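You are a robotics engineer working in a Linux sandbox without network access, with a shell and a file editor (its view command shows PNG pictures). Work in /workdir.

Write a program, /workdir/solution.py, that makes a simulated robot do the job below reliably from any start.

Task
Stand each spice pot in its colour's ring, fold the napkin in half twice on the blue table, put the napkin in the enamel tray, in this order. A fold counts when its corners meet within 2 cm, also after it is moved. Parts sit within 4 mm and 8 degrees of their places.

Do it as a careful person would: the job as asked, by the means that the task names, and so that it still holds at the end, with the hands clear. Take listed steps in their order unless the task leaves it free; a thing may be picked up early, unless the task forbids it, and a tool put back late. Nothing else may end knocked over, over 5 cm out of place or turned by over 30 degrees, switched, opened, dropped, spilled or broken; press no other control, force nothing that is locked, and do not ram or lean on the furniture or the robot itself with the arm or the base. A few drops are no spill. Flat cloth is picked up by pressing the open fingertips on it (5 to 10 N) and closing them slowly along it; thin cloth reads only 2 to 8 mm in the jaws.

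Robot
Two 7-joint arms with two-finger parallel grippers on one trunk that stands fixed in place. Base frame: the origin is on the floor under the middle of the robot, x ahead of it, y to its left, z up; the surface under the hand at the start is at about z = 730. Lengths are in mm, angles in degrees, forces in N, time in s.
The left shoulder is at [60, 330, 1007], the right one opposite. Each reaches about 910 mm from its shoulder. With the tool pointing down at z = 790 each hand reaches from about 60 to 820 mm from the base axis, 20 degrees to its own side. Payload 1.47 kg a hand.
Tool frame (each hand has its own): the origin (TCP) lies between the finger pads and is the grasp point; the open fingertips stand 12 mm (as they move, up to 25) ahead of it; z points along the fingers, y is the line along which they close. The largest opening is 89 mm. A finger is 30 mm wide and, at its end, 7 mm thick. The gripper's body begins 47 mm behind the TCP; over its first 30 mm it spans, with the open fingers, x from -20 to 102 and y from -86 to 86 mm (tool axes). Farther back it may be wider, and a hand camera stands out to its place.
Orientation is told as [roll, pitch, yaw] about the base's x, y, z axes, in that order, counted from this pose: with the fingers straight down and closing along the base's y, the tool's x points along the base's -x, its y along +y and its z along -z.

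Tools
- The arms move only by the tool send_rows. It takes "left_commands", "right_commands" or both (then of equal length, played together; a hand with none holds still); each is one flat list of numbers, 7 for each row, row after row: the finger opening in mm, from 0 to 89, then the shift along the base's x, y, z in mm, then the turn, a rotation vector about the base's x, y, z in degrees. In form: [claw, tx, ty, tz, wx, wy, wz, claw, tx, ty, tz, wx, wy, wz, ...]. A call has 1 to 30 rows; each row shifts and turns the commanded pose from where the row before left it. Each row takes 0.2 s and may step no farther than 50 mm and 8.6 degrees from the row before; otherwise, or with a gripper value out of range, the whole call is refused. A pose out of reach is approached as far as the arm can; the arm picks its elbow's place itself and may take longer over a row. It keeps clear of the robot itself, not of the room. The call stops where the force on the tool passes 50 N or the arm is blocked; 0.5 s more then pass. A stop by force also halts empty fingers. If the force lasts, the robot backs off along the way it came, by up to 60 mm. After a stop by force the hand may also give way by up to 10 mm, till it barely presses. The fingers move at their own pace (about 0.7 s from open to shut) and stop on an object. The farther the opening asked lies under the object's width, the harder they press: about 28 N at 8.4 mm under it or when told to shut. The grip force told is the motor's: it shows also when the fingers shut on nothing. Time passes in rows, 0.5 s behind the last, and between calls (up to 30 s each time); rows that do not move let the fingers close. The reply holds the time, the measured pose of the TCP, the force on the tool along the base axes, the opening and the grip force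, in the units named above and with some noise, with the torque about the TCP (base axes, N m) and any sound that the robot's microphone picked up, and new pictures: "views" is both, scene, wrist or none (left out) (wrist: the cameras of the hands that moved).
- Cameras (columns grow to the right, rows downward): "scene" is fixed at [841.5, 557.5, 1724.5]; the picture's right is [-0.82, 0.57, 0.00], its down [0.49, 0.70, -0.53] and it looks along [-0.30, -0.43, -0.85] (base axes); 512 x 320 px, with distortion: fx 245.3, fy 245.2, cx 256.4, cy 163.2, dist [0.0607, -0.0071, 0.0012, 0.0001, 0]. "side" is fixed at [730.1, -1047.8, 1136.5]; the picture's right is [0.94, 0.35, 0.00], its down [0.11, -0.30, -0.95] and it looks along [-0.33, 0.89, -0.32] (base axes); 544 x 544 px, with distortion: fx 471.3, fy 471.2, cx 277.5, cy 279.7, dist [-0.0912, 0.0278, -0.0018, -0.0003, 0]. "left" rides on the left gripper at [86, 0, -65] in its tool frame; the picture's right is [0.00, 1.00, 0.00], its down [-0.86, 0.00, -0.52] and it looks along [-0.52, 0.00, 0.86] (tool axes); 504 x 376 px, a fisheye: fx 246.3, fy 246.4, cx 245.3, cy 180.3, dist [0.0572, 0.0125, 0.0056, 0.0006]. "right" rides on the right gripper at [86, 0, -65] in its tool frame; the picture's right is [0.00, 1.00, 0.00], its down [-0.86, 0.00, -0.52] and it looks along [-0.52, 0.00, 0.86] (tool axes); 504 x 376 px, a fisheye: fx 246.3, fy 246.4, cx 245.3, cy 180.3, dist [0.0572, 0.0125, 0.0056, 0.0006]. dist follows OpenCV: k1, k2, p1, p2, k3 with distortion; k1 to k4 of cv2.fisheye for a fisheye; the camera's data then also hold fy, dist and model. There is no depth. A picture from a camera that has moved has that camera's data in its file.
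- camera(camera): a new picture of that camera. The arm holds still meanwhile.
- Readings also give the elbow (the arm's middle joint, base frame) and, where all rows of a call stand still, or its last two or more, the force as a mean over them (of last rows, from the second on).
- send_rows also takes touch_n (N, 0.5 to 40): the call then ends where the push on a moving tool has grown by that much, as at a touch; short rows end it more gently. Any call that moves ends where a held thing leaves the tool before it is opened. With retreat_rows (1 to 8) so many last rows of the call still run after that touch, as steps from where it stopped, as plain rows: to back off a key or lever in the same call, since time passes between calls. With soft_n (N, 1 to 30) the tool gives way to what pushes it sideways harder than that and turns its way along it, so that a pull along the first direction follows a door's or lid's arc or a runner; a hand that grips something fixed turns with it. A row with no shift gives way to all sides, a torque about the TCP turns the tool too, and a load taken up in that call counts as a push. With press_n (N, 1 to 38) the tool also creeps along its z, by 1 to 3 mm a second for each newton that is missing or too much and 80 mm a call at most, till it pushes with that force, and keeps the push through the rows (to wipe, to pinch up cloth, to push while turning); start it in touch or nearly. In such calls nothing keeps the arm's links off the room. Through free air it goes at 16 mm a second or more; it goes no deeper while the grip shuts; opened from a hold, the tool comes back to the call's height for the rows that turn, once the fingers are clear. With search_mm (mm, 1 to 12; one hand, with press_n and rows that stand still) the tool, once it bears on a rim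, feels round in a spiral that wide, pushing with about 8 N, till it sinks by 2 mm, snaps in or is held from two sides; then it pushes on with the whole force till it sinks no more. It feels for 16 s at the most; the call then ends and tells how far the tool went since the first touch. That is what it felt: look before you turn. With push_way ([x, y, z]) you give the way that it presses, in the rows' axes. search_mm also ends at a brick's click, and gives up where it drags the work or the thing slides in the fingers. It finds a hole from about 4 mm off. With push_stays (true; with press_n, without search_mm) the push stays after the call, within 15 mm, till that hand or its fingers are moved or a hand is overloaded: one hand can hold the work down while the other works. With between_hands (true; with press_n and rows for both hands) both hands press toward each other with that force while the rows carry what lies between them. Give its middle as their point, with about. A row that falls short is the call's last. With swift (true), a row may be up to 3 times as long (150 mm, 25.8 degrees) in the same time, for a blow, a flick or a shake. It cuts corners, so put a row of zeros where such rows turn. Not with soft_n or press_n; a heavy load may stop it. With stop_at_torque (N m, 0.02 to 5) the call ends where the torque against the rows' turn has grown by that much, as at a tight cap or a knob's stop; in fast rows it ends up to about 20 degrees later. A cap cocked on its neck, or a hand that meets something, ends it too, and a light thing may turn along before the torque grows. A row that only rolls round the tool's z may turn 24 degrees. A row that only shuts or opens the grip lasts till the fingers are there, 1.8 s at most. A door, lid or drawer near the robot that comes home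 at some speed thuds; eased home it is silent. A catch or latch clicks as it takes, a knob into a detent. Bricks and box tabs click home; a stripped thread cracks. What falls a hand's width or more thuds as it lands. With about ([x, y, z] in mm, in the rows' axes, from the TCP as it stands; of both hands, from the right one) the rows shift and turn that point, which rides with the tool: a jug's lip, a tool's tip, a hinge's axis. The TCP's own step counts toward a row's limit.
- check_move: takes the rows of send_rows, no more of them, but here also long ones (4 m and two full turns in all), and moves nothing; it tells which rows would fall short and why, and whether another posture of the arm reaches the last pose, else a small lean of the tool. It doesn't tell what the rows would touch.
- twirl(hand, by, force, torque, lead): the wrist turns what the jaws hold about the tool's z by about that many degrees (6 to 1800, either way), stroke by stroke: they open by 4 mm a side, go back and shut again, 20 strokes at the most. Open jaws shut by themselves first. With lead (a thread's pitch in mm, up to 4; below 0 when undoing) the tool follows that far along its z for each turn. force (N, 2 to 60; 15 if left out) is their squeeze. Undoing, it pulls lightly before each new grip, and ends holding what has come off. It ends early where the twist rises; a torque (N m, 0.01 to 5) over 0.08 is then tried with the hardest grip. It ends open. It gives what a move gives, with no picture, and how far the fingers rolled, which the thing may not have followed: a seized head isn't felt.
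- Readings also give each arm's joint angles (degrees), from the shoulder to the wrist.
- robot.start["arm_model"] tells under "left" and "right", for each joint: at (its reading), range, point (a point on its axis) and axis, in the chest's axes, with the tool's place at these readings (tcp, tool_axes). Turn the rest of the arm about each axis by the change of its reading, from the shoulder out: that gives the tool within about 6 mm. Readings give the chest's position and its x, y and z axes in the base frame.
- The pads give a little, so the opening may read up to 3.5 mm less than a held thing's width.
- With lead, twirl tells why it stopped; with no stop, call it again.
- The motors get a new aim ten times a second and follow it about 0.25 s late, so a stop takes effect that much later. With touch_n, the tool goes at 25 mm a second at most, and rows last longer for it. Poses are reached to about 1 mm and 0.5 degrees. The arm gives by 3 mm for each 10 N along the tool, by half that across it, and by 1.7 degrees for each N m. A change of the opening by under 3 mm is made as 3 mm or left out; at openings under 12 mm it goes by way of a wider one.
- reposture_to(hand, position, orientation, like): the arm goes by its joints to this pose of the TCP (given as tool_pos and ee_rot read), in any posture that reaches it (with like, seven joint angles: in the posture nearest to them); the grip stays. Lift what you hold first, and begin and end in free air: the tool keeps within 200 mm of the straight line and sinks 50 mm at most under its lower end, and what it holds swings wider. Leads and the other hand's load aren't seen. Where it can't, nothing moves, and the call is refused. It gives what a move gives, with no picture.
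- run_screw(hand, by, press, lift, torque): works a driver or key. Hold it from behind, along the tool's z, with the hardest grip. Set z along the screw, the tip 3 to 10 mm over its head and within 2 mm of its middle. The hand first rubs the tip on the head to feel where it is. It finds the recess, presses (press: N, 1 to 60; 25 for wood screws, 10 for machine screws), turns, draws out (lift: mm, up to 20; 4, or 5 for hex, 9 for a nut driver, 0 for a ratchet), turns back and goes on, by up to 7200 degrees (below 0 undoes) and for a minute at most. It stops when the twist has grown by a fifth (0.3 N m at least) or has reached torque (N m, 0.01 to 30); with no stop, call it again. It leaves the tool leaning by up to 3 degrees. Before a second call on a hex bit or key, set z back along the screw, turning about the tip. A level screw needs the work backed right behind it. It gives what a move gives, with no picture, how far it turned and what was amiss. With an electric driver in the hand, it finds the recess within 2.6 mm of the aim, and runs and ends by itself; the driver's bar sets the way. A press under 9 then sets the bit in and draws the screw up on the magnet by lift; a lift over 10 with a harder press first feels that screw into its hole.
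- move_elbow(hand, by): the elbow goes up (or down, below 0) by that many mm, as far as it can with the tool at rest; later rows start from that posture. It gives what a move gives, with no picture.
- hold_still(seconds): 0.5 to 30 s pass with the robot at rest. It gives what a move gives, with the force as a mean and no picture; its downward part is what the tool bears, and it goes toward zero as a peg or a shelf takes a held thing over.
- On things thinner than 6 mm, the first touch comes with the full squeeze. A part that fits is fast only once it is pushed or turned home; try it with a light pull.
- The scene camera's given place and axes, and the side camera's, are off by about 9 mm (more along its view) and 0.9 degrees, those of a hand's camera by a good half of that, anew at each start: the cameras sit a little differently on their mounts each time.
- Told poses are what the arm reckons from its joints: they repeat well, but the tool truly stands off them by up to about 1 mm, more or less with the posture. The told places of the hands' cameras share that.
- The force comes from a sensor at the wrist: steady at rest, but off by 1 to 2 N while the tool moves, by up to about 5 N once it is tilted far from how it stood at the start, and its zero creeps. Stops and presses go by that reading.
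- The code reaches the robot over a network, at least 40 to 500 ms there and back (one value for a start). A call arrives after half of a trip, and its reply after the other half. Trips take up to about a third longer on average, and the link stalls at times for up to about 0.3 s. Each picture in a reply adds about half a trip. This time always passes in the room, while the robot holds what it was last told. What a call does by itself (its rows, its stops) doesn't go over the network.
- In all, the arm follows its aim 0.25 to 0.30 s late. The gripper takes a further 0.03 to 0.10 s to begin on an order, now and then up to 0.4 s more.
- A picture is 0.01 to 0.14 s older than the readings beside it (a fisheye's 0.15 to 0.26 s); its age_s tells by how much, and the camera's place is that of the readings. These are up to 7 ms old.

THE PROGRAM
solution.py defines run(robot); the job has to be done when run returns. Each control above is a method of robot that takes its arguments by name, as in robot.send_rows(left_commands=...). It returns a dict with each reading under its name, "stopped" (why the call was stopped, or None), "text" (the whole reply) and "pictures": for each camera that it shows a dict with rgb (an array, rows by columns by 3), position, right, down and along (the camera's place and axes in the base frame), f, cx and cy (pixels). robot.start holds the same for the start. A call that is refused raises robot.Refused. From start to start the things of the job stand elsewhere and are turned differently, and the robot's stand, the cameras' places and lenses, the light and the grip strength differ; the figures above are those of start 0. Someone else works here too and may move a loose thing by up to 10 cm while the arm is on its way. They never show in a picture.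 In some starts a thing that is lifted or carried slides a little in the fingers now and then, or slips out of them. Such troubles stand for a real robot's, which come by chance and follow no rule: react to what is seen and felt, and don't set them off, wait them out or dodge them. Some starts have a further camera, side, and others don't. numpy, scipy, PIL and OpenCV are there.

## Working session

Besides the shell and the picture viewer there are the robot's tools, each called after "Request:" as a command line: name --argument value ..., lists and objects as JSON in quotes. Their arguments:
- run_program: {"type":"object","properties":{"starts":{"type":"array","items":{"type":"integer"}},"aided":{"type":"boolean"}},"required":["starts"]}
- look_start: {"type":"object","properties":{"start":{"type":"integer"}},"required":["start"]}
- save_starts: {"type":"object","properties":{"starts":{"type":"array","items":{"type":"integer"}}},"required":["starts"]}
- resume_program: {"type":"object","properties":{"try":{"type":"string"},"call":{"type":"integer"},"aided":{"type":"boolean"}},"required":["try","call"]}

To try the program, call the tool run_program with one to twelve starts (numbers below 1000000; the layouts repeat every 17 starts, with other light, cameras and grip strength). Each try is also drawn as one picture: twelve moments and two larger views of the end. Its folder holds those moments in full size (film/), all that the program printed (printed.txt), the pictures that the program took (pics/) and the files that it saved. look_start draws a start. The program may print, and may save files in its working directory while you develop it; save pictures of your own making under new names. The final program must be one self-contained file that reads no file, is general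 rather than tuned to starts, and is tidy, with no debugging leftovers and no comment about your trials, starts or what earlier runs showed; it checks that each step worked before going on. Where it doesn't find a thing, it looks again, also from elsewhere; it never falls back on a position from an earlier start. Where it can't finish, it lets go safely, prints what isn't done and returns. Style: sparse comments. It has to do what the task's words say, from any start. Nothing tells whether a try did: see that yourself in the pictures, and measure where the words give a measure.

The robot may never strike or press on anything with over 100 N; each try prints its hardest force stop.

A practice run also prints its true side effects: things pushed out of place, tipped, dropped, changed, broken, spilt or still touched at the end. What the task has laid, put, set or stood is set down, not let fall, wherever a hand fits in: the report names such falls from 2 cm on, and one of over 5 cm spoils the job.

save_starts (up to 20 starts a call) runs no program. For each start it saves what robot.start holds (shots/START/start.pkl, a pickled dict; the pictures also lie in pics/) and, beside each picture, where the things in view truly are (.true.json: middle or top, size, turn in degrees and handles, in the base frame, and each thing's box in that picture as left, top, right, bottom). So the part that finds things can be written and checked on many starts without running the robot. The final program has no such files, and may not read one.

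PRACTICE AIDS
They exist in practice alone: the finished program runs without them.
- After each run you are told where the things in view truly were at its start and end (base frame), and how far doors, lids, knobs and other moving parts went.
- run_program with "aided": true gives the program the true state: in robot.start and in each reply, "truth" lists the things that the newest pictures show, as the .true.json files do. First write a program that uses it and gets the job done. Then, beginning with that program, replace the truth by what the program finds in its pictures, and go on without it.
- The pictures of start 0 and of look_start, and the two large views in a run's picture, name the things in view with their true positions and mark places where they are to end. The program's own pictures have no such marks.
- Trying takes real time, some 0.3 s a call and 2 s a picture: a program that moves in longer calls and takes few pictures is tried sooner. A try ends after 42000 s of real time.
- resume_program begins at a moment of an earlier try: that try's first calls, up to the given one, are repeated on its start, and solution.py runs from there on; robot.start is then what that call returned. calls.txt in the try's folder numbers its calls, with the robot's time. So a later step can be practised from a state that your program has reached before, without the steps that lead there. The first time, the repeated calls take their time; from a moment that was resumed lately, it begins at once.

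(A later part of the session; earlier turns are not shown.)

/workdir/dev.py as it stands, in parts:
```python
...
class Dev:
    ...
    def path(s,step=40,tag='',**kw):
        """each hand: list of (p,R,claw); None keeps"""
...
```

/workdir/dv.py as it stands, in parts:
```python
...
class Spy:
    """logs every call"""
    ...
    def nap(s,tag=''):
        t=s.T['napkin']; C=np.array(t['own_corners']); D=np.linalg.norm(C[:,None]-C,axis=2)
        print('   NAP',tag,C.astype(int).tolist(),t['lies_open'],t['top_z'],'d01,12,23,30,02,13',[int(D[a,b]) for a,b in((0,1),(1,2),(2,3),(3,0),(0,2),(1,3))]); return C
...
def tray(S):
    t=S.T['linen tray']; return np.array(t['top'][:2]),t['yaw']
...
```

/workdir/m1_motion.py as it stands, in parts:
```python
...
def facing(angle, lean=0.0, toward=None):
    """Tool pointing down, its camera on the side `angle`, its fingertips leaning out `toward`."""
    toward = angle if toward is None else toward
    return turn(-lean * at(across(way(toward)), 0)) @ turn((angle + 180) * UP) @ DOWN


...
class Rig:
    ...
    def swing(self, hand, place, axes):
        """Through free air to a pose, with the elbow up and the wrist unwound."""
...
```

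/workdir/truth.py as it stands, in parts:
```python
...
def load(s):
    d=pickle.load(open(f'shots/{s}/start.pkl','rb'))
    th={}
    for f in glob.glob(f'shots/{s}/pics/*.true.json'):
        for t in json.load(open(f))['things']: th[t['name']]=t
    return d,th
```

View /workdir/v/m.png

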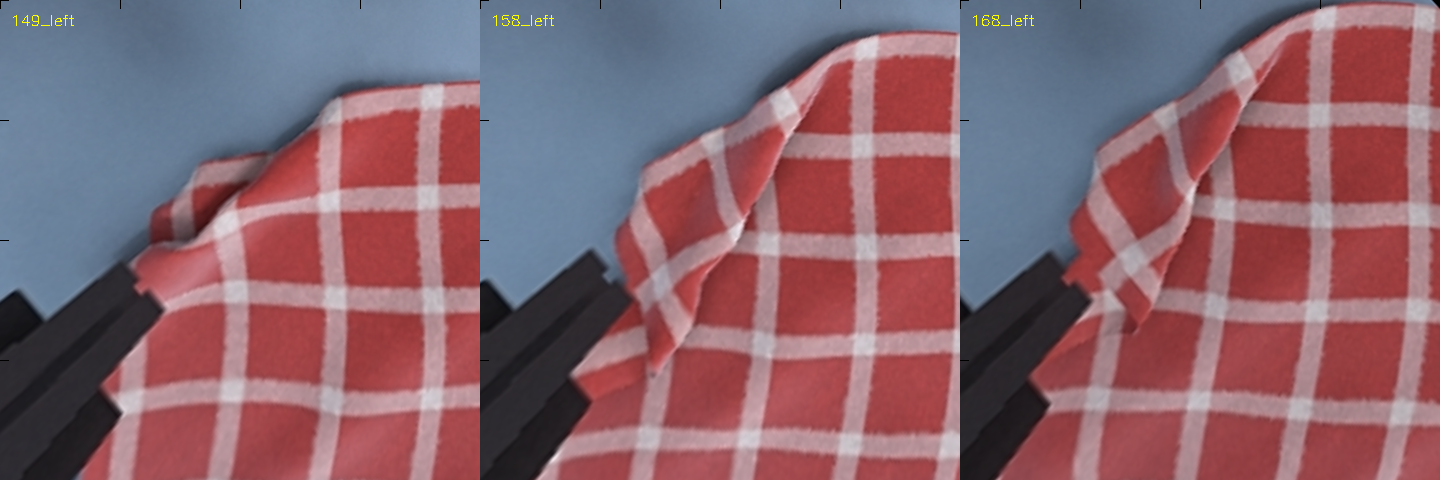

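```bash
cd /workdir && ls && cat m1_motion.py && cat dv.py
```

```text
__pycache__
cam.py
dev.py
dump.py
dump2.py
dv.py
kin.py
last.sh
lat.py
m1_motion.py
map.py
mont.py
orth.py
pics
runs
shots
show.sh
solution.py
start0
t1.py
t2.py
t3.py
t4.py
truth.py
v
zoom.py
import numpy as np
import cv2
from scipy import ndimage as ndi
from scipy.optimize import least_squares, linear_sum_assignment
from scipy.spatial.transform import Rotation

HANDS = ("left", "right")
SIDE = {"left": 1, "right": -1}
DOWN = np.diag([-1.0, 1.0, -1.0])
UP = np.array([0.0, 0.0, 1.0])
OPEN = 88


class Trouble(Exception):
    pass


def norm(v):
    return float(np.linalg.norm(v))


def unit(v):
    return np.asarray(v, float) / (norm(v) + 1e-9)


def heading(v):
    return float(np.degrees(np.arctan2(v[1], v[0])))


def way(angle):
    return np.array([np.cos(np.radians(angle)), np.sin(np.radians(angle))])


def across(v):
    return np.array([-v[1], v[0]])


def wrap(angle, period=360):
    return (angle + period / 2) % period - period / 2


def at(xy, z):
    return np.array([xy[0], xy[1], z], float)


def turn(vector):
    return Rotation.from_rotvec(vector, degrees=True).as_matrix()


def facing(angle, lean=0.0, toward=None):
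    """Tool pointing down, its camera on the side `angle`, its fingertips leaning out `toward`."""
    toward = angle if toward is None else toward
    return turn(-lean * at(across(way(toward)), 0)) @ turn((angle + 180) * UP) @ DOWN


def reach_of_tips(opening):
    return float(np.interp(opening, [0, 20, 40, 60, 75, 89], [25, 26, 24.8, 21.7, 17.6, 12.5]))


class Arm:
    def __init__(self, model, start):
        axes, chest = np.array(start["chest axes"], float), np.array(start["chest position"], float)
        self.zero, self.range = np.array(model["at"], float), np.array(model["range"], float)
        self.points = np.array(model["point"]) @ axes + chest
        self.axes = np.array([unit(a) for a in np.array(model["axis"]) @ axes])
        self.tcp = np.array(model["tcp"]) @ axes + chest
        self.tool = (np.array(model["tool_axes"]) @ axes).T
        self.shoulder = self.points[1]

    def forward(self, q):
        R, t, points, axes = np.eye(3), np.zeros(3), [], []
        for point, axis, angle in zip(self.points, self.axes, q - self.zero):
            points.append(R @ point + t)
            axes.append(R @ axis)
            Q = cv2.Rodrigues(axes[-1] * np.radians(angle))[0]
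            R, t = Q @ R, Q @ (t - points[-1]) + points[-1]
        return R @ self.tcp + t, R @ self.tool, np.array(points), np.array(axes)

    def posture(self, p, R):
        """Joint angles with the elbow up for this pose, or None."""
        q = np.array([heading(p - self.shoulder) * np.sign(self.axes[0, 2]), 10, 0, 100, 0, 70, 0.0])
        _, now, _, axes = self.forward(q)
        q[6] = Rotation.from_matrix(R @ now.T).as_rotvec(degrees=True) @ axes[6]
        freedom = np.array([1, 1, 0.02, 1, 1, 1, 1])
        for _ in range(40):
            x, now, points, axes = self.forward(q)
            error = np.r_[p - x, 200 * Rotation.from_matrix(R @ now.T).as_rotvec()]
            if norm(error) < 1:
                q[6] = wrap(q[6])
                return q
            J = np.vstack([np.cross(axes, x - points).T, 200 * axes.T])
            dq = np.degrees(freedom * (J.T @ np.linalg.solve(J * freedom @ J.T + 200 * np.eye(6), error)))
            q += dq * min(1, 20 / np.abs(dq).max())
            q[:6] = np.clip(q[:6], self.range[:6, 0] + 3, self.range[:6, 1] - 3)
            q[3] = max(q[3], 28)
        return None

    def reaches(self, p, R, wrist=165):
        q = self.posture(p, R)
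        return q is not None and abs(q[6]) < wrist


class Rig:
    def __init__(self, robot):
        self.robot, self.state = robot, robot.start
        self.arm = {h: Arm(robot.start["arm_model"][h], robot.start) for h in HANDS}
        self.claw = {h: OPEN if self.gap(h) > 80 else self.gap(h) * (self.gap(h) > 15) for h in HANDS}

    def place(self, hand):
        return np.array(self.state[hand + "_tool_pos"], float)

    def axes(self, hand):
        return Rotation.from_euler("xyz", self.state[hand + "_ee_rot"], degrees=True).as_matrix() @ DOWN

    def gap(self, hand):
        return self.state[hand + "_finger_gap"]

    def force(self, hand):
        return np.array(self.state[hand + "_contact_force"], float)

    def joints(self, hand):
        return np.array(self.state[hand + "_joint angles"], float)

    def rows(self, rows, **options):
        """Plays rows; tells whether they all ran."""
        for hand, table in rows.items():
            table = np.array(table, float).reshape(-1, 7)
            self.claw[hand] = table[-1, 0]
            options[hand + "_commands"] = table.ravel().tolist()
        self.state = self.robot.send_rows(**options)
        return not self.state["stopped"] and "out of reach" not in self.state["text"]

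    def move(self, paths, step=45, **options):
        """Each hand runs through its list of (place, axes, opening); what is left out stays."""
        now = {h: (self.place(h), self.axes(h), self.claw[h]) for h in paths}
        rows = {h: [] for h in paths}
        for goals in zip(*paths.values()):
            legs = {}
            for hand, goal in zip(paths, goals):
                goal = [a if b is None else b for a, b in zip(now[hand], [*goal, None, None])]
                spin = Rotation.from_matrix(goal[1] @ now[hand][1].T).as_rotvec(degrees=True)
                legs[hand] = np.r_[np.asarray(goal[0], float) - now[hand][0], spin]
                now[hand] = goal
            n = int(np.ceil(max(max(norm(d[:3]) / step, norm(d[3:]) / 8, 1) for d in legs.values())))
            for hand, leg in legs.items():
                rows[hand] += [[now[hand][2], *(leg / n)]] * n
        count = len(next(iter(rows.values())))
        return all(self.rows({h: r[k:k + 30] for h, r in rows.items()}, **options) for k in range(0, count, 30))

    def go(self, hand, place=None, axes=None, opening=None, **options):
        return self.move({hand: [(place, axes, opening)]}, **options)

    def grip(self, hands, opening, **options):
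        return self.rows({h: [[opening, 0, 0, 0, 0, 0, 0]] * 2 for h in hands}, **options)

    def swing(self, hand, place, axes):
        """Through free air to a pose, with the elbow up and the wrist unwound."""
        place = np.asarray(place, float)
        q = self.arm[hand].posture(place, axes)
        if q is None:
            return False
        q[6] = np.clip(q[6], -172, 172)
        rot = Rotation.from_matrix(axes @ DOWN).as_euler("xyz", degrees=True)
        try:
            self.state = self.robot.reposture_to(
                hand=hand, position=place.tolist(), orientation=rot.tolist(), like=q.tolist())
        except self.robot.Refused:
            return False
        return not self.state["stopped"] and norm(self.place(hand) - place) < 8
import sys,time,glob,numpy as np
src=''.join(open(f).read()+'\n\n' for f in sorted(glob.glob('/workdir/m[0-9]_*.py')))
exec(compile(src,'lib','exec'))
np.set_printoptions(precision=1,suppress=True,linewidth=200)
class Spy:
    """logs every call"""
    def __init__(s,robot,path='log.txt'):
        s.r=robot; s.start=robot.start; s.Refused=robot.Refused; s.T={}; s.take(robot.start); sys.stdout=open(path,'w',buffering=1); s.n=0
    def take(s,r):
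        for t in r.get('truth',[]): s.T[t['name']]=t
    def __getattr__(s,name):
        f=getattr(s.r,name)
        def call(**kw):
            t=time.time(); s.n+=1
            try: r=f(**kw)
            except s.Refused as e: print(s.n,name,'REFUSED',str(e)[:200]); raise
            s.take(r)
            if 'left_tool_pos' in r:
                hs=[h for h in('left','right') if h+'_commands' in kw or kw.get('hand')==h]
                o=' '.join(f'{k}={v}' for k,v in kw.items() if k in('press_n','touch_n','search_mm'))
                print(s.n,name[:4],o,f"{time.time()-t:.0f}s t{r['t']:.0f}",(r['stopped'] or '')[:60],*[f"|{h[0]} {np.round(r[h+'_tool_pos']).astype(int)} y{r[h+'_ee_rot'][2]:.0f} F{np.round(r[h+'_contact_force']).astype(int)} gap{r[h+'_finger_gap']} g{r[h+'_gripper_force']:.0f}"+(f" q{np.round(r[h+'_joint angles']).astype(int)}" if name!='send_rows' else '') for h in hs])
                for l in r['text'].split('\n'):
                    if not l.startswith(('stopped in','t:','left_','right_','chest','left joints','right joints')): print('     >',l[:200])
            return r
        return call
    def nap(s,tag=''):
        t=s.T['napkin']; C=np.array(t['own_corners']); D=np.linalg.norm(C[:,None]-C,axis=2)
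        print('   NAP',tag,C.astype(int).tolist(),t['lies_open'],t['top_z'],'d01,12,23,30,02,13',[int(D[a,b]) for a,b in((0,1),(1,2),(2,3),(3,0),(0,2),(1,3))]); return C
def both(g,c,zs,w,phi=90,claw=None,**kw):
    """zs: list of (offset along normal, z)"""
    u=way(phi); n=-across(u)
    return g.move({h:[(at(np.array(c)+n*x+SIDE[h]*w*u,z),facing(phi+(0 if h=='left' else 180)),claw) for x,z in zs] for h in HANDS},**kw)
def half(g): return norm(g.place('left')-g.place('right'))/2
def stretch(g,n=25,f=1.5):
    u=unit(g.place('left')-g.place('right'))*4
    g.rows({h:[[0,*(SIDE[h]*u),0,0,0]]*n for h in HANDS},touch_n=f); print('   span',2*half(g)); return half(g)-2
def pinch(g,G,c=36,z=731,force=7,rate=6.,above=50,last=12,look=False):
    """G: hand -> (centre, camera angle, drift)"""
    g.move({h:[(at(p,z+reach_of_tips(c)+d),facing(a),c) for d in(above,3)] for h,(p,a,u) in G.items()})
    g.rows({h:[[c,0,0,0,0,0,0]]*3 for h in G},press_n=force)
    ks=list(np.arange(c-rate,last-1,-rate))
    g.rows({h:[[k,u[0]*rate/2,u[1]*rate/2,reach_of_tips(k)-reach_of_tips(k+rate),0,0,0] for k in ks] for h,(p,a,u) in G.items()},press_n=force)
    g.grip(G,0,**({'views':'wrist'} if look else {}))
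def look(g,h,c,a=0,z=1040):
    g.swing(h,at(np.array(c)+way(a)*150,z),facing(a)); r=g.robot.camera(camera=h); return r['pictures'][h]
def let_go(g,U,c=40,lift=60):
    """U: hand -> outward direction"""
    g.rows({h:[[k,*(np.array(u)*c/6),0,0,0,0] for k in(c/3,2*c/3,c)]+[[c,*(np.array(u)*6),3,0,0,0]]*4+[[c,0,0,lift/2,0,0,0]]*2 for h,u in U.items()})
def table(S):
    t=S.T['blue table']['top']; return t[0]-430,t[1]
def tray(S):
    t=S.T['linen tray']; return np.array(t['top'][:2]),t['yaw']
def slide(g,c,a,path):
    def pose(c,a,z): return at(c-116.5*across(way(a)),z),facing(a+180)
    g.swing('left',*pose(c,a,880))
    g.move({'left':[(*pose(c,a,800),24),pose(c,a,768)]},step=30)
    g.grip(['left'],0)
    g.move({'left':[pose(np.array(p),b,768.5) for p,b in path]},step=25)
    g.grip(['left'],24); g.go('left',g.place('left')+[0,0,100])
def unpinch(g,U,c=36,force=5,rate=6.,lift=60):
    """U: hand -> drift direction; opens while pressing"""
    g.rows({h:[[0,0,0,0,0,0,0]]*2 for h in U},press_n=force)
    ks=list(np.arange(12,c+1,rate)); prev=[0]+ks
    g.rows({h:[[k,u[0]*(k-p)/2,u[1]*(k-p)/2,reach_of_tips(k)-reach_of_tips(p),0,0,0] for k,p in zip(ks,prev)]+[[ks[-1],0,0,0,0,0,0]] for h,u in U.items()},press_n=force)
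    g.rows({h:[[ks[-1],0,0,d,0,0,0] for d in(10,lift/2,lift/2)] for h in U})

def place2(g,G,z=860):
    for h,(p,a,_) in G.items(): print('swing',h,g.swing(h,at(p,z),facing(a)))
def away(g,h='right'):
    g.swing(h,[380,SIDE[h]*420,1000],facing(SIDE[h]*90))
def tpose(c,a,z): return at(np.array(c)-116.5*across(way(a)),z),facing(a+180)
def take_tray(g,c,a):
    assert g.swing('left',*tpose(c,a,880))
    assert g.move({'left':[(*tpose(c,a,800),24),tpose(c,a,768)]},step=30)
    g.grip(['left'],0)
def drop_tray(g):
    g.grip(['left'],24); g.go('left',g.place('left')+[0,0,80])
def held(g,hs=HANDS):
    for h in hs: assert 0.6<g.gap(h)<9,(h,g.gap(h))
def from_tray(S,g):
    xn,cy=table(S); c,a=tray(S); sy=S.T['spice stand']['centre'][1]
    x=xn+135; y1=-330+np.sqrt(700**2-(x-81-60)**2)+68; y2=min(y1+120,cy+515); y1=min(y1,y2)
    yc=np.clip(60,sy+77+195,y2-118-190); print('plan',y1,y2,yc)
    away(g); take_tray(g,c,a)
    assert g.move({'left':[tpose((c+[x,y1])/2,(a-180)/2,768.5),tpose([x,y1],-180,768.5)]},step=25)
    c,a=tray(S); C=S.nap()[:,:2]; u=way(a); v=across(u)
    G={'right':(c+81*u+min((C[2]-c)@v-20,88)*v,heading(v),u*0)}
    place2(g,G); pinch(g,G,c=36,z=735); held(g,G)
    g.go('right',g.place('right')+[0,0,50])
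    g.move({'left':[tpose([x,y2],-180,768.5)]},step=25); drop_tray(g)
    c,a=tray(S); C=S.nap()[:,:2]; u=way(a); v=across(u)
    G={'left':(c+81*u+max((C[1]-c)@v+20,-88)*v,heading(-v),u*0)}
    g.go('left',at(G['left'][0],850),facing(G['left'][1])); pinch(g,G,c=36,z=735,look=True); held(g,G)
    g.go('left',g.place('left')+[0,0,50]); S.nap()
    m=(g.place('left')+g.place('right'))[:2]/2
    assert both(g,m+[60,-40],[(0,950)],130)
    assert both(g,[xn+250,yc+60],[(0,1120)],135)
    assert both(g,[xn+300,yc],[(0,1130)],135); S.nap(); w=stretch(g,10); S.nap()
    return xn,yc,w
def tpose(c,a,z): return at(np.array(c)-116.5*way(a),z),facing(a+90)
def pinch(g,G,c=36,z=731,force=7,rate=6.,above=50,look=False):
    assert g.move({h:[(at(p,z+reach_of_tips(c)+d),facing(a),c) for d in(above,3)] for h,(p,a,u) in G.items()})
    g.rows({h:[[c,0,0,0,0,0,0]]*3 for h in G},press_n=force)
    ks=list(np.arange(c-rate,0,-rate))+[0]
    g.rows({h:[[k,u[0]*rate/2,u[1]*rate/2,reach_of_tips(k)-reach_of_tips(k+rate),0,0,0] for k in ks]+[[0,0,0,0,0,0,0]] for h,(p,a,u) in G.items()},press_n=force,**({'views':'wrist'} if look else {}))
def from_tray(S,g):
    xn,cy=table(S); c,a=tray(S); sy=S.T['spice stand']['centre'][1]
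    x=xn+133; y=min(-330+np.sqrt(700**2-(x+60-60)**2)+90,cy+515)
    yc=max(sy+77+175,y-118-190); print('plan',y,yc)
    away(g); take_tray(g,c,a)
    assert g.move({'left':[tpose((c+[x+60,y])/2,(a-90)/2,768.5),tpose([x,y],-90,768.5)]},step=25); drop_tray(g)
    c,a=tray(S); C=S.nap()[:,:2]; u=way(a); v=across(u); print((C-c)@np.array([u,v]).T)
    G={'right':(c+90*u+min((C[2]-c)@v-24,83)*v,heading(u),u*0),'left':(c-84*u+min((C[3]-c)@v-24,83)*v,heading(-u),u*0)}
    place2(g,G); pinch(g,G,c=30,z=735,look=True); held(g,G)
    m=(g.place('left')+g.place('right'))[:2]/2
    assert both(g,m,[(0,840)],half(g)); S.nap()
    assert both(g,m+[-60,-60],[(0,1000)],130)
    assert both(g,[xn+60,yc+60],[(0,1090)],135)
    assert both(g,[xn+10,yc],[(0,1080)],135); S.nap(); w=stretch(g,10); S.nap()
    return xn,yc,w
```

```bash
cd /workdir && cat lat.py cam.py orth.py mont.py last.sh truth.py; cat solution.py
```

```text
import numpy as np, cv2
from scipy import ndimage as ndi
from cam import *
def top_view(pic,x0,x1,y0,y1,z=731,res=1.0):
    X,Y=np.meshgrid(np.arange(x0,x1,res),np.arange(y0,y1,res),indexing='ij')
    uv=project(pic,np.stack([X,Y,np.full_like(X,z)],-1)).astype(np.float32)
    return cv2.remap(pic['rgb'].astype(np.float32),uv[...,0],uv[...,1],cv2.INTER_CUBIC).clip(0,255)
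def cloth_mask(im):
    L=np.log(cv2.GaussianBlur(im,(0,0),1.0)+6)
    rb=L[...,0]-L[...,2]; rg=L[...,0]-L[...,1]; gb=L[...,1]-L[...,2]
    red=(rg>0.4)&(gb<0.25)
    red=ndi.binary_opening(red,iterations=2)
    near=cv2.dilate(red.astype(np.uint8),cv2.getStructuringElement(cv2.MORPH_ELLIPSE,(33,33)))>0
    m=near&(rb>-0.08)&(im.sum(-1)>150)&(gb<0.25)
    m=ndi.binary_fill_holes(ndi.binary_opening(m,iterations=1))
    lab,n=ndi.label(m); k=1+np.argmax(ndi.sum(red,lab,range(1,n+1)))
    return lab==k,rg
def cells(mask,rg):
    w=mask.astype(np.float32); loc=cv2.GaussianBlur(rg*w,(0,0),12)/(cv2.GaussianBlur(w,(0,0),12)+1e-6)
    c=ndi.binary_opening(mask&(rg>0.85*loc),iterations=2)
    lab,n=ndi.label(c); out=[]
    for k,s in enumerate(ndi.find_objects(lab)):
        P=np.argwhere(lab[s]==k+1)+[s[0].start,s[1].start]
        if not 350<len(P)<1500: continue
        (cx,cy),(a,b),ang=cv2.minAreaRect(P.astype(np.float32))
        if min(a,b)<13 or max(a,b)>46: continue
        out.append((*P.mean(0),np.radians(ang),len(P)/((a+1)*(b+1)),len(P)))
    return np.array(out)
def lattice(C,pitch=40):
    P=C[:,:2]; best={}; used=set()
    for s in np.argsort(-C[:,3]):
        if s in used: continue
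        u=pitch*np.array([np.cos(C[s,2]),np.sin(C[s,2])]); G={(0,0):s}; B={(0,0):np.array([u,[-u[1],u[0]]])}; todo=[(0,0)]
        while todo:
            ij=todo.pop(0)
            for ax,sg in((0,1),(0,-1),(1,1),(1,-1)):
                nb=(ij[0]+sg*(ax==0),ij[1]+sg*(ax==1))
                if nb in G: continue
                d=np.linalg.norm(P-(P[G[ij]]+sg*B[ij][ax]),axis=1); k=int(d.argmin())
                if d[k]>11 or k in G.values(): continue
                G[nb]=k; b=B[ij].copy(); v=sg*(P[k]-P[G[ij]])+b[ax]; b[ax]=pitch*v/np.linalg.norm(v); B[nb]=b; todo.append(nb)
        used|=set(G.values())
        if len(G)>len(best): best=G
    return {ij:P[k] for ij,k in best.items()}
import numpy as np, cv2
def project(pic, P):
    P=np.asarray(P,float); d=P-np.asarray(pic['position'],float)
    x,y,z=d@np.asarray(pic['right']),d@np.asarray(pic['down']),d@np.asarray(pic['along'])
    k=pic['dist']
    if pic['model']=='fisheye':
        r=np.hypot(x,y)+1e-9; t=np.arctan2(r,z); t2=t*t
        td=t*(1+t2*(k[0]+t2*(k[1]+t2*(k[2]+t2*k[3]))))
        u,v=td*x/r,td*y/r
    else:
        z=np.maximum(z,1e-3); a,b=x/z,y/z; r2=a*a+b*b
        g=1+r2*(k[0]+r2*(k[1]+r2*k[4]))
        u=a*g+2*k[2]*a*b+k[3]*(r2+2*a*a); v=b*g+k[2]*(r2+2*b*b)+2*k[3]*a*b
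    return np.stack([pic['f']*u+pic['cx'],pic['fy']*v+pic['cy']],-1)
def ortho(pic,x0,x1,y0,y1,z,res=1.0):
    xs=np.arange(x1,x0,-res); ys=np.arange(y1,y0,-res)
    X,Y=np.meshgrid(xs,ys,indexing='ij')
    uv=project(pic,np.stack([X,Y,np.full_like(X,z)],-1)).astype(np.float32)
    return cv2.remap(pic['rgb'],uv[...,0],uv[...,1],cv2.INTER_CUBIC)
import json
from PIL import Image
def loadpic(f):
    f=f[:-4] if f.endswith('.png') else f
    p=json.load(open(f+'.json')); p['rgb']=np.array(Image.open(f+'.png').convert('RGB'))
    for k in('position','right','down','along','dist'): p[k]=np.array(p[k],float)
    return p
import sys; from cam import *; from mont import mont
x,y,r=map(float,sys.argv[1:4]); res=2*r/480
ims=[]
for f in sys.argv[4:]:
    im=ortho(loadpic(f),x-r,x+r,y-r,y+r,731,res)
    for k in range(0,480,int(round(50/res))): cv2.line(im,(k,0),(k,8),(0,0,0),1); cv2.line(im,(0,k),(8,k),(0,0,0),1)
    cv2.putText(im,f.split('/')[-1][:-4],(10,25),0,0.5,(255,255,0),1); ims.append(im)
mont(ims,'/workdir/v/m.png',min(4,len(ims)))
import sys, numpy as np, cv2
from PIL import Image
def mont(files,out,cols=3,scale=1.0,size=None):
    ims=[]
    for f in files:
        im=np.array(Image.open(f).convert('RGB')) if isinstance(f,str) else f
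        if size: 
            k=min(size[0]/im.shape[1],size[1]/im.shape[0]); im=cv2.resize(im,None,fx=k,fy=k,interpolation=cv2.INTER_AREA if k<1 else cv2.INTER_CUBIC)
        elif scale!=1: im=cv2.resize(im,None,fx=scale,fy=scale,interpolation=cv2.INTER_AREA if scale<1 else cv2.INTER_CUBIC)
        im=im.copy()
        if isinstance(f,str): cv2.putText(im,f.split('/')[-1][:-4],(4,14),0,0.45,(255,255,0),1)
        ims.append(im)
    H=max(i.shape[0] for i in ims); W=max(i.shape[1] for i in ims)
    rows=(len(ims)+cols-1)//cols
    o=np.zeros((rows*H,cols*W,3),np.uint8)
    for k,i in enumerate(ims): o[k//cols*H:k//cols*H+i.shape[0],k%cols*W:k%cols*W+i.shape[1]]=i
    Image.fromarray(o).save(out)
if __name__=='__main__':
    mont(sys.argv[3:],'/workdir/v/m.png',int(sys.argv[1]),size=(int(504*float(sys.argv[2])),int(376*float(sys.argv[2]))))
ls -d /workdir/runs/* | tail -1
import json,pickle,glob
def load(s):
    d=pickle.load(open(f'shots/{s}/start.pkl','rb'))
    th={}
    for f in glob.glob(f'shots/{s}/pics/*.true.json'):
        for t in json.load(open(f))['things']: th[t['name']]=t
    return d,th
import sys; sys.path.insert(0,'/workdir')
from dv import *
def stroke(g,h,p,d,n,f,step):
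    a=heading(across(d))
    if abs(wrap(a))>100: a=wrap(a+180)
    g.move({h:[(at(p,780),facing(a),0),(at(p,759),)]})
    g.rows({h:[[0,0,0,0,0,0,0]]*3},press_n=f)
    g.rows({h:[[0,*(d*step),0,0,0,0]]*int(n/step)},press_n=f)
    g.go(h,g.place(h)+[0,0,30])
def run(robot):
    S=Spy(robot); g=Rig(S); C=S.nap()[:,:2]
    d=unit(C[1]-C[3]); g.swing('left',at(C[3],850),facing(-45))
    for f,step in((2,5),(12,5),(4,40)):
        C=S.nap()[:,:2]; p=C[3]-d*10
        stroke(g,'left',p,d,40,f,step); C1=S.nap()[:,:2]; print('   f',f,'step',step,'moved',(C1[3]-C[3])@d)
        stroke(g,'left',p+d*(40+28),-d,40,4,8); C2=S.nap()[:,:2]; print('   back',(C2[3]-C1[3])@d)
        g.go('left',at(C[3]+way(-45)*30,850),views='wrist')
```

View /workdir/start0/pics/000_scene.png

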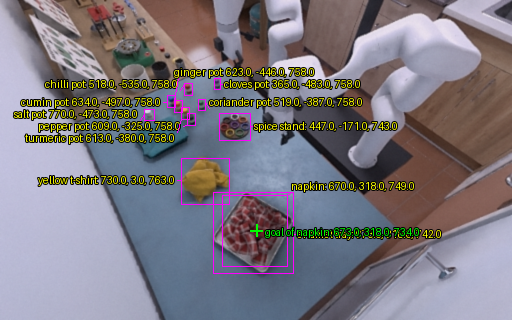

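View /workdir/start0/pics/000_left.png

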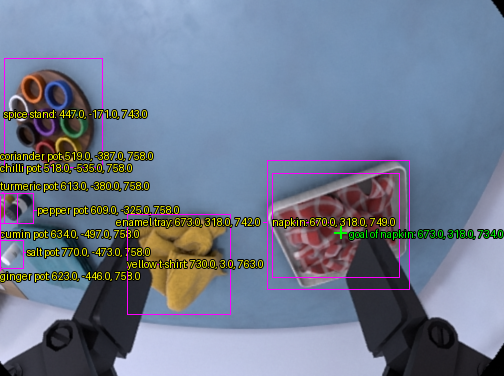

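```bash
cd /workdir && python3 -c "
from truth import *
d,th=load(0)
for k,t in th.items(): print(k,{a:b for a,b in t.items() if a not in('name',)})
"; ls runs; ls runs/034_start5; nproc; free -g
```

```text
spice stand {'centre': [447.0, -171.0, 743.0], 'size': [154.0, 154.0, 26.0], 'yaw': -123.0, 'tilt': 0, 'foot_top_z': [730.0, 756.0], 'box': [4, 58, 102, 167]}
salt pot {'centre': [770.0, -473.0, 758.0], 'size': [30.0, 30.0, 56.0], 'yaw': 158.0, 'tilt': 0, 'foot_top_z': [730.0, 786.0], 'box': [-1, 240, 23, 268]}
pepper pot {'centre': [609.0, -325.0, 758.0], 'size': [30.0, 30.0, 56.0], 'yaw': -73.0, 'tilt': 0, 'foot_top_z': [730.0, 786.0], 'box': [4, 193, 33, 223]}
chilli pot {'centre': [518.0, -535.0, 758.0], 'size': [30.0, 30.0, 56.0], 'yaw': -17.0, 'tilt': 0, 'foot_top_z': [730.0, 786.0], 'box': [-64, 158, -40, 182]}
turmeric pot {'centre': [613.0, -380.0, 758.0], 'size': [30.0, 30.0, 56.0], 'yaw': -84.0, 'tilt': 0, 'foot_top_z': [730.0, 786.0], 'box': [-11, 193, 17, 223]}
coriander pot {'centre': [519.0, -387.0, 758.0], 'size': [30.0, 30.0, 56.0], 'yaw': -47.0, 'tilt': 0, 'foot_top_z': [730.0, 786.0], 'box': [-34, 155, -4, 182]}
cumin pot {'centre': [634.0, -497.0, 758.0], 'size': [30.0, 30.0, 56.0], 'yaw': -143.0, 'tilt': 0, 'foot_top_z': [730.0, 786.0], 'box': [-35, 199, -12, 226]}
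ginger pot {'centre': [623.0, -446.0, 758.0], 'size': [30.0, 30.0, 56.0], 'yaw': 89.0, 'tilt': 0, 'foot_top_z': [730.0, 786.0], 'box': [-25, 196, 0, 225]}
cloves pot {'centre': [365.0, -483.0, 758.0], 'size': [30.0, 30.0, 56.0], 'yaw': 134.0, 'tilt': 0, 'foot_top_z': [730.0, 786.0]}
napkin {'centre': [670.0, 318.0, 749.0], 'corners': [[717.0, 450.0, 735.0], [543.0, 362.0, 744.0], [618.0, 172.0, 735.0], [789.0, 268.0, 735.0]], 'top_z': 786.0, 'own_corners': [[560.0, 372.0, 735.0], [618.0, 172.0, 735.0], [775.0, 237.0, 735.0], [717.0, 450.0, 735.0]], 'lies_open': 0.39, 'box': [272, 173, 399, 277]}
blue table {'top': [640.0, -5.0, 730.0], 'size': [1280.0, 860.0], 'yaw': -90.0}
linen tray {'top': [673.0, 318.0, 734.0], 'size': [230.0, 230.0], 'yaw': -67.0}
yellow t-shirt {'centre': [730.0, 3.0, 763.0], 'corners': [[789.0, 97.0, 734.0], [631.0, 68.0, 741.0], [694.0, -109.0, 742.0], [809.0, -14.0, 800.0]], 'top_z': 834.0, 'own_corners': [[677.0, -76.0, 732.0], [657.0, 99.0, 735.0], [725.0, 70.0, 731.0], [733.0, -19.0, 731.0]], 'lies_open': 0.18, 'neck': [747.0, 67.0, 732.0], 'box': [127, 214, 230, 314]}
enamel tray {'centre': [673.0, 318.0, 742.0], 'size': [236.0, 236.0, 24.0], 'yaw': -67.0, 'tilt': 0, 'foot_top_z': [730.0, 754.0], 'box': [267, 160, 409, 289]}
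002_start1
003_start5
004_start5
005_start5
006_start5
007_start5
008_start5
009_start5
010_start5
011_start5
012_start5
013_start5
014_start5
015_start5
016_start5
017_start5
018_start5
019_start5
020_start5
021_start5
022_start13
023_start5
024_start5
025_start5
026_start5
027_start5
028_start1
028_start12
028_start5
028_start9
029_start5
030_start5
030_start9
031_start5
031_start9
032_start0
032_start1
032_start13
032_start5
033_start9
034_start5
034_start9
035_start5
calls.txt
film
film.png
log.txt
pics
printed.txt
solution.py
2
               total        used        free      shared  buff/cache   available
Mem:               3           0           3           0           0           3
Swap:              0           0           0
```

```bash
cd /workdir && python3 -c "
from truth import *
import numpy as np
for s in range(17):
    d,th=load(s); t=th['linen tray']; a=np.radians(t['yaw']); u=np.array([np.cos(a),np.sin(a)]); v=np.array([-u[1],u[0]])
    C=np.array(th['napkin']['own_corners']); print(s,np.round((C[:,:2]-t['top'][:2])@np.array([u,v]).T).astype(int).tolist(),C[:,2],th['napkin']['top_z'],th['napkin']['lies_open'])
"; cat runs/034_start5/log.txt | cut -c1-200 | head -40
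cat > solution.py <<'E'
import sys; sys.path.insert(0,'/workdir')
from dv import *
def run(robot):
    S=Spy(robot); g=Rig(S); C=S.nap()[:,:2]; c,a=tray(S)
    g.swing('left',at(c+[90,0],900),facing(0)); S.camera(camera='left')
    g.swing('left',at(c+[-60,0],900),facing(-150)); S.camera(camera='left')
    g.swing('left',at(c+[80,130],840),facing(90)); S.camera(camera='left')
E
```

```text
0 [[-94, -83], [113, -108], [114, 62], [-104, 92]] [735. 735. 735. 735.] 786.0 0.39
1 [[-94, -83], [114, -109], [114, 61], [-104, 91]] [735. 735. 735. 735.] 786.0 0.39
2 [[-93, -83], [114, -108], [115, 62], [-104, 91]] [735. 735. 735. 735.] 786.0 0.39
3 [[-94, -82], [112, -108], [115, 61], [-104, 93]] [735. 735. 735. 735.] 786.0 0.4
4 [[-93, -83], [114, -107], [115, 62], [-104, 92]] [735. 735. 735. 735.] 786.0 0.39
5 [[-93, -84], [114, -108], [115, 62], [-104, 92]] [735. 735. 735. 735.] 786.0 0.39
6 [[-94, -82], [113, -107], [114, 63], [-105, 92]] [735. 735. 735. 735.] 786.0 0.39
7 [[-93, -83], [113, -108], [115, 61], [-104, 92]] [735. 735. 735. 735.] 786.0 0.39
8 [[-93, -82], [113, -108], [114, 62], [-104, 93]] [735. 735. 735. 735.] 786.0 0.39
9 [[-94, -83], [113, -109], [115, 61], [-104, 93]] [735. 735. 735. 735.] 786.0 0.39
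10 [[-93, -84], [114, -107], [114, 62], [-105, 92]] [735. 735. 735. 735.] 786.0 0.39
11 [[-94, -83], [113, -108], [115, 62], [-104, 92]] [735. 735. 735. 735.] 786.0 0.39
12 [[-93, -84], [114, -107], [114, 62], [-106, 91]] [735. 735. 735. 735.] 786.0 0.39
13 [[-94, -82], [112, -109], [115, 61], [-104, 93]] [735. 735. 735. 735.] 786.0 0.39
14 [[-93, -83], [114, -107], [115, 62], [-104, 92]] [735. 735. 735. 735.] 786.0 0.39
15 [[-93, -83], [113, -107], [113, 62], [-105, 92]] [735. 735. 735. 735.] 786.0 0.39
16 [[-93, -83], [113, -108], [114, 62], [-105, 92]] [735. 735. 735. 735.] 786.0 0.39
plan 370.2057030215303 62.205703021530326
1 repo  3s t5  |r [ 380 -420 1000] y90 F[0 0 0] gap88.9 g0 q[-16 -28   0 138   0  70  74]
2 repo  3s t9  |l [630 516 880] y-154 F[0 0 0] gap88.9 g0 q[-18  30  -1  91   0  60   8]
3 send  1s t11  |l [630 515 768] y-154 F[0 0 0] gap24.0 g0
4 send  3s t12  |l [630 515 768] y-154 F[1 0 0] gap2.9 g26
5 send  12s t15  |l [343 486 768] y180 F[ 1 -1  0] gap2.9 g25
6 send  1s t16  |l [343 486 768] y180 F[0 0 0] gap24.0 g0
7 send  1s t17  |l [343 487 849] y180 F[0 0 0] gap24.0 g0
   NAP  [[250, 484, 735], [230, 255, 735], [429, 254, 735], [453, 472, 735]] 0.45 784.0 d01,12,23,30,02,13 [229, 199, 219, 203, 291, 311]
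[[-115.  -94.]
 [ 114. -114.]
 [ 115.   85.]
 [-103.  109.]]
8 repo  3s t21  |r [406 278 860] y90 F[0 0 0] gap88.9 g0 q[ 60  56   0  50   0  74 151]
swing right True
9 repo  2s t24  |l [427 453 860] y-90 F[0 0 0] gap24.0 g0 q[-21  -6   3 143   0  43  71]
swing left True
10 send  5s t26  |l [426 453 764] y-90 F[0 0 0] gap29.9 g0 |r [405 280 764] y90 F[0 0 0] gap29.7 g0
11 send press_n=7 6s t27  |l [428 453 761] y-90 F[-1  0  8] gap30.4 g1 |r [405 281 761] y90 F[0 0 6] gap29.9 g0
12 send press_n=7 44s t35  |l [428 454 761] y-90 F[-1  0  6] gap1.1 g28 |r [405 281 761] y90 F[0 0 7] gap8.4 g28
13 send  5s t36  |l [415 453 837] y-90 F[0 0 0] gap1.1 g28 |r [416 279 833] y90 F[0 0 0] gap2.0 g12
   NAP  [[250, 484, 735], [230, 255, 735], [435, 247, 786], [441, 467, 761]] 0.44 838.0 d01,12,23,30,02,13 [229, 211, 221, 193, 304, 300]
14 send  5s t38  |l [ 356  436 1000] y-90 F[ 0 -2 -1] gap1.1 g28 |r [356 178 999] y90 F[0 3 0] gap2.0 g11
15 send  5s t40  |l [ 270  256 1090] y-90 F[ 0 -6 -1] gap1.1 g28 |r [ 270  -12 1092] y90 F[0 6 0] gap2.0 g11
16 send  3s t41  |l [ 220  198 1080] y-90 F[ 0 -9 -1] gap1.1 g28 |r [ 221  -73 1079] y90 F[0 8 1] gap2.0 g12
   NAP  [[141, 122, 751], [165, -109, 815], [230, -62, 1068], [242, 201, 990]] 0.22 1080.0 d01,12,23,30,02,13 [240, 265, 274, 271, 377, 364]
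17 send touch_n=1.5 4s t42 stopped in row 2 (right hand): the force on the tool changed |l [ 220  196 1080] y-90 F[ 0 -6 -1] gap1.1 g28 |r [ 221  -74 1080] y90 F[0 6 1] gap2.0 g11
   span 269.60452518457475
   NAP  [[169, 170, 767], [212, -84, 805], [242, -58, 1059], [246, 176, 992]] 0.16 1085.0 d01,12,23,30,02,13 [260, 257, 243, 237, 377, 322]
18 send  11s t45  |l [561 195 760] y-90 F[ 0 -3  0] gap1.1 g28 |r [559 -70 762] y90 F[0 3 1] gap2.0 g11
   NAP  [[252, 212, 737], [357, -85, 731], [584, -58, 733], [518, 159, 730]] 0.72 782.0 d01,12,23,30,02,13 [315, 228, 226, 271, 427, 292]
19 send press_n=5 3s t46  |l [562 196 755] y-90 F[ 0 -3  0] gap1.1 g28 |r [559 -70 759] y90 F[0 3 1] gap2.0 g11
20 send press_n=5 4s t48  |l [576 198 755] y-90 F[-2  0  3] gap29.7 g0 |r [576 -71 758] y90 F[0 0 0] gap29.7 g0
21 send  2s t49  |l [576 198 825] y-90 F[0 0 0] gap29.7 g0 |r [575 -70 827] y90 F[ 0  0 -1] gap29.7 g0
   NAP  [[252, 212, 736], [358, -85, 731], [590, -66, 731], [516, 160, 731]] 0.74 765.0 d01,12,23,30,02,13 [315, 232, 237, 269, 437, 291]
22 repo  2s t52  |r [ 381 -419 1000] y90 F[0 0 0] gap29.7 g0 q[-16 -28   0 138   0  70  74]
23 send  1s t53  |l [576 198 825] y-90 F[0 0 0] gap87.6 g0
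24 repo  2s t56  |l [ 580   62 1080] y-180 F[ 0  0 -1] gap87.6 g0 q[28 24  0 67  0 89 27]
   NAP  [[252, 212, 736], [358, -85, 731], [590, -66, 731], [516, 160, 731]] 0.74 765.0 d01,12,23,30,02,13 [315, 232, 237, 269, 437, 291]
```

Request:
resume_program --try "034_start5" --call 7 --aided true

```text
start 5: the program ran to its end; ended at 30 s after 6 calls; force stops 0; side effects: none; picture: runs/036_start5/film.png
truly, at the start (base frame, mm): spice stand middle [548.0, -306.0, 743.0], turned -89.0 degrees; salt pot middle [447.0, -472.0, 758.0], turned 93.0 degrees; pepper pot middle [526.0, -462.0, 758.0], turned -37.0 degrees; chilli pot middle [431.0, -278.0, 758.0], turned -115.0 degrees; turmeric pot middle [618.0, -467.0, 758.0], turned 65.0 degrees; coriander pot middle [743.0, -465.0, 758.0], turned -32.0 degrees; cumin pot middle [463.0, -546.0, 758.0], turned -77.0 degrees; ginger pot middle [567.0, -519.0, 758.0], turned -179.0 degrees; cloves pot middle [350.0, -302.0, 758.0], turned 116.0 degrees; napkin middle [679.0, 411.0, 749.0], its own corners [[565.0, 458.0, 735.0], [634.0, 261.0, 735.0], [787.0, 335.0, 735.0], [718.0, 545.0, 735.0]], 39% lying open; blue table top [640.0, 45.0, 730.0], turned -90.0 degrees; linen tray top [681.0, 411.0, 734.0], turned -64.0 degrees; folded teal t-shirt middle [778.0, -262.0, 761.0], turned -89.0 degrees; folded teal t-shirt middle [789.0, -269.0, 740.0], turned -91.0 degrees
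truly, at the end (base frame, mm): spice stand middle [548.0, -306.0, 743.0], turned -89.0 degrees; salt pot middle [447.0, -472.0, 758.0], turned 93.0 degrees; pepper pot middle [526.0, -462.0, 758.0], turned -37.0 degrees; chilli pot middle [431.0, -278.0, 758.0], turned -115.0 degrees; turmeric pot middle [618.0, -467.0, 758.0], turned 65.0 degrees; coriander pot middle [743.0, -465.0, 758.0], turned -32.0 degrees; cumin pot middle [463.0, -546.0, 758.0], turned -77.0 degrees; ginger pot middle [567.0, -519.0, 758.0], turned -179.0 degrees; cloves pot middle [350.0, -302.0, 758.0], turned 116.0 degrees; napkin middle [345.0, 371.0, 749.0], its own corners [[250.0, 484.0, 735.0], [230.0, 255.0, 735.0], [429.0, 254.0, 735.0], [453.0, 472.0, 735.0]], 45% lying open; blue table top [640.0, 45.0, 730.0], turned -90.0 degrees; linen tray top [344.0, 369.0, 734.0], turned -90.0 degrees; enamel tray middle [344.0, 369.0, 742.0], turned -90.0 degrees; inner sleeve middle [470.0, -665.0, 767.0], turned 0.0 degrees; outer sleeve middle [580.0, -695.0, 764.0], turned 0.0 degrees; flame spreader middle [455.0, -760.0, 743.0], turned 0.0 degrees
```

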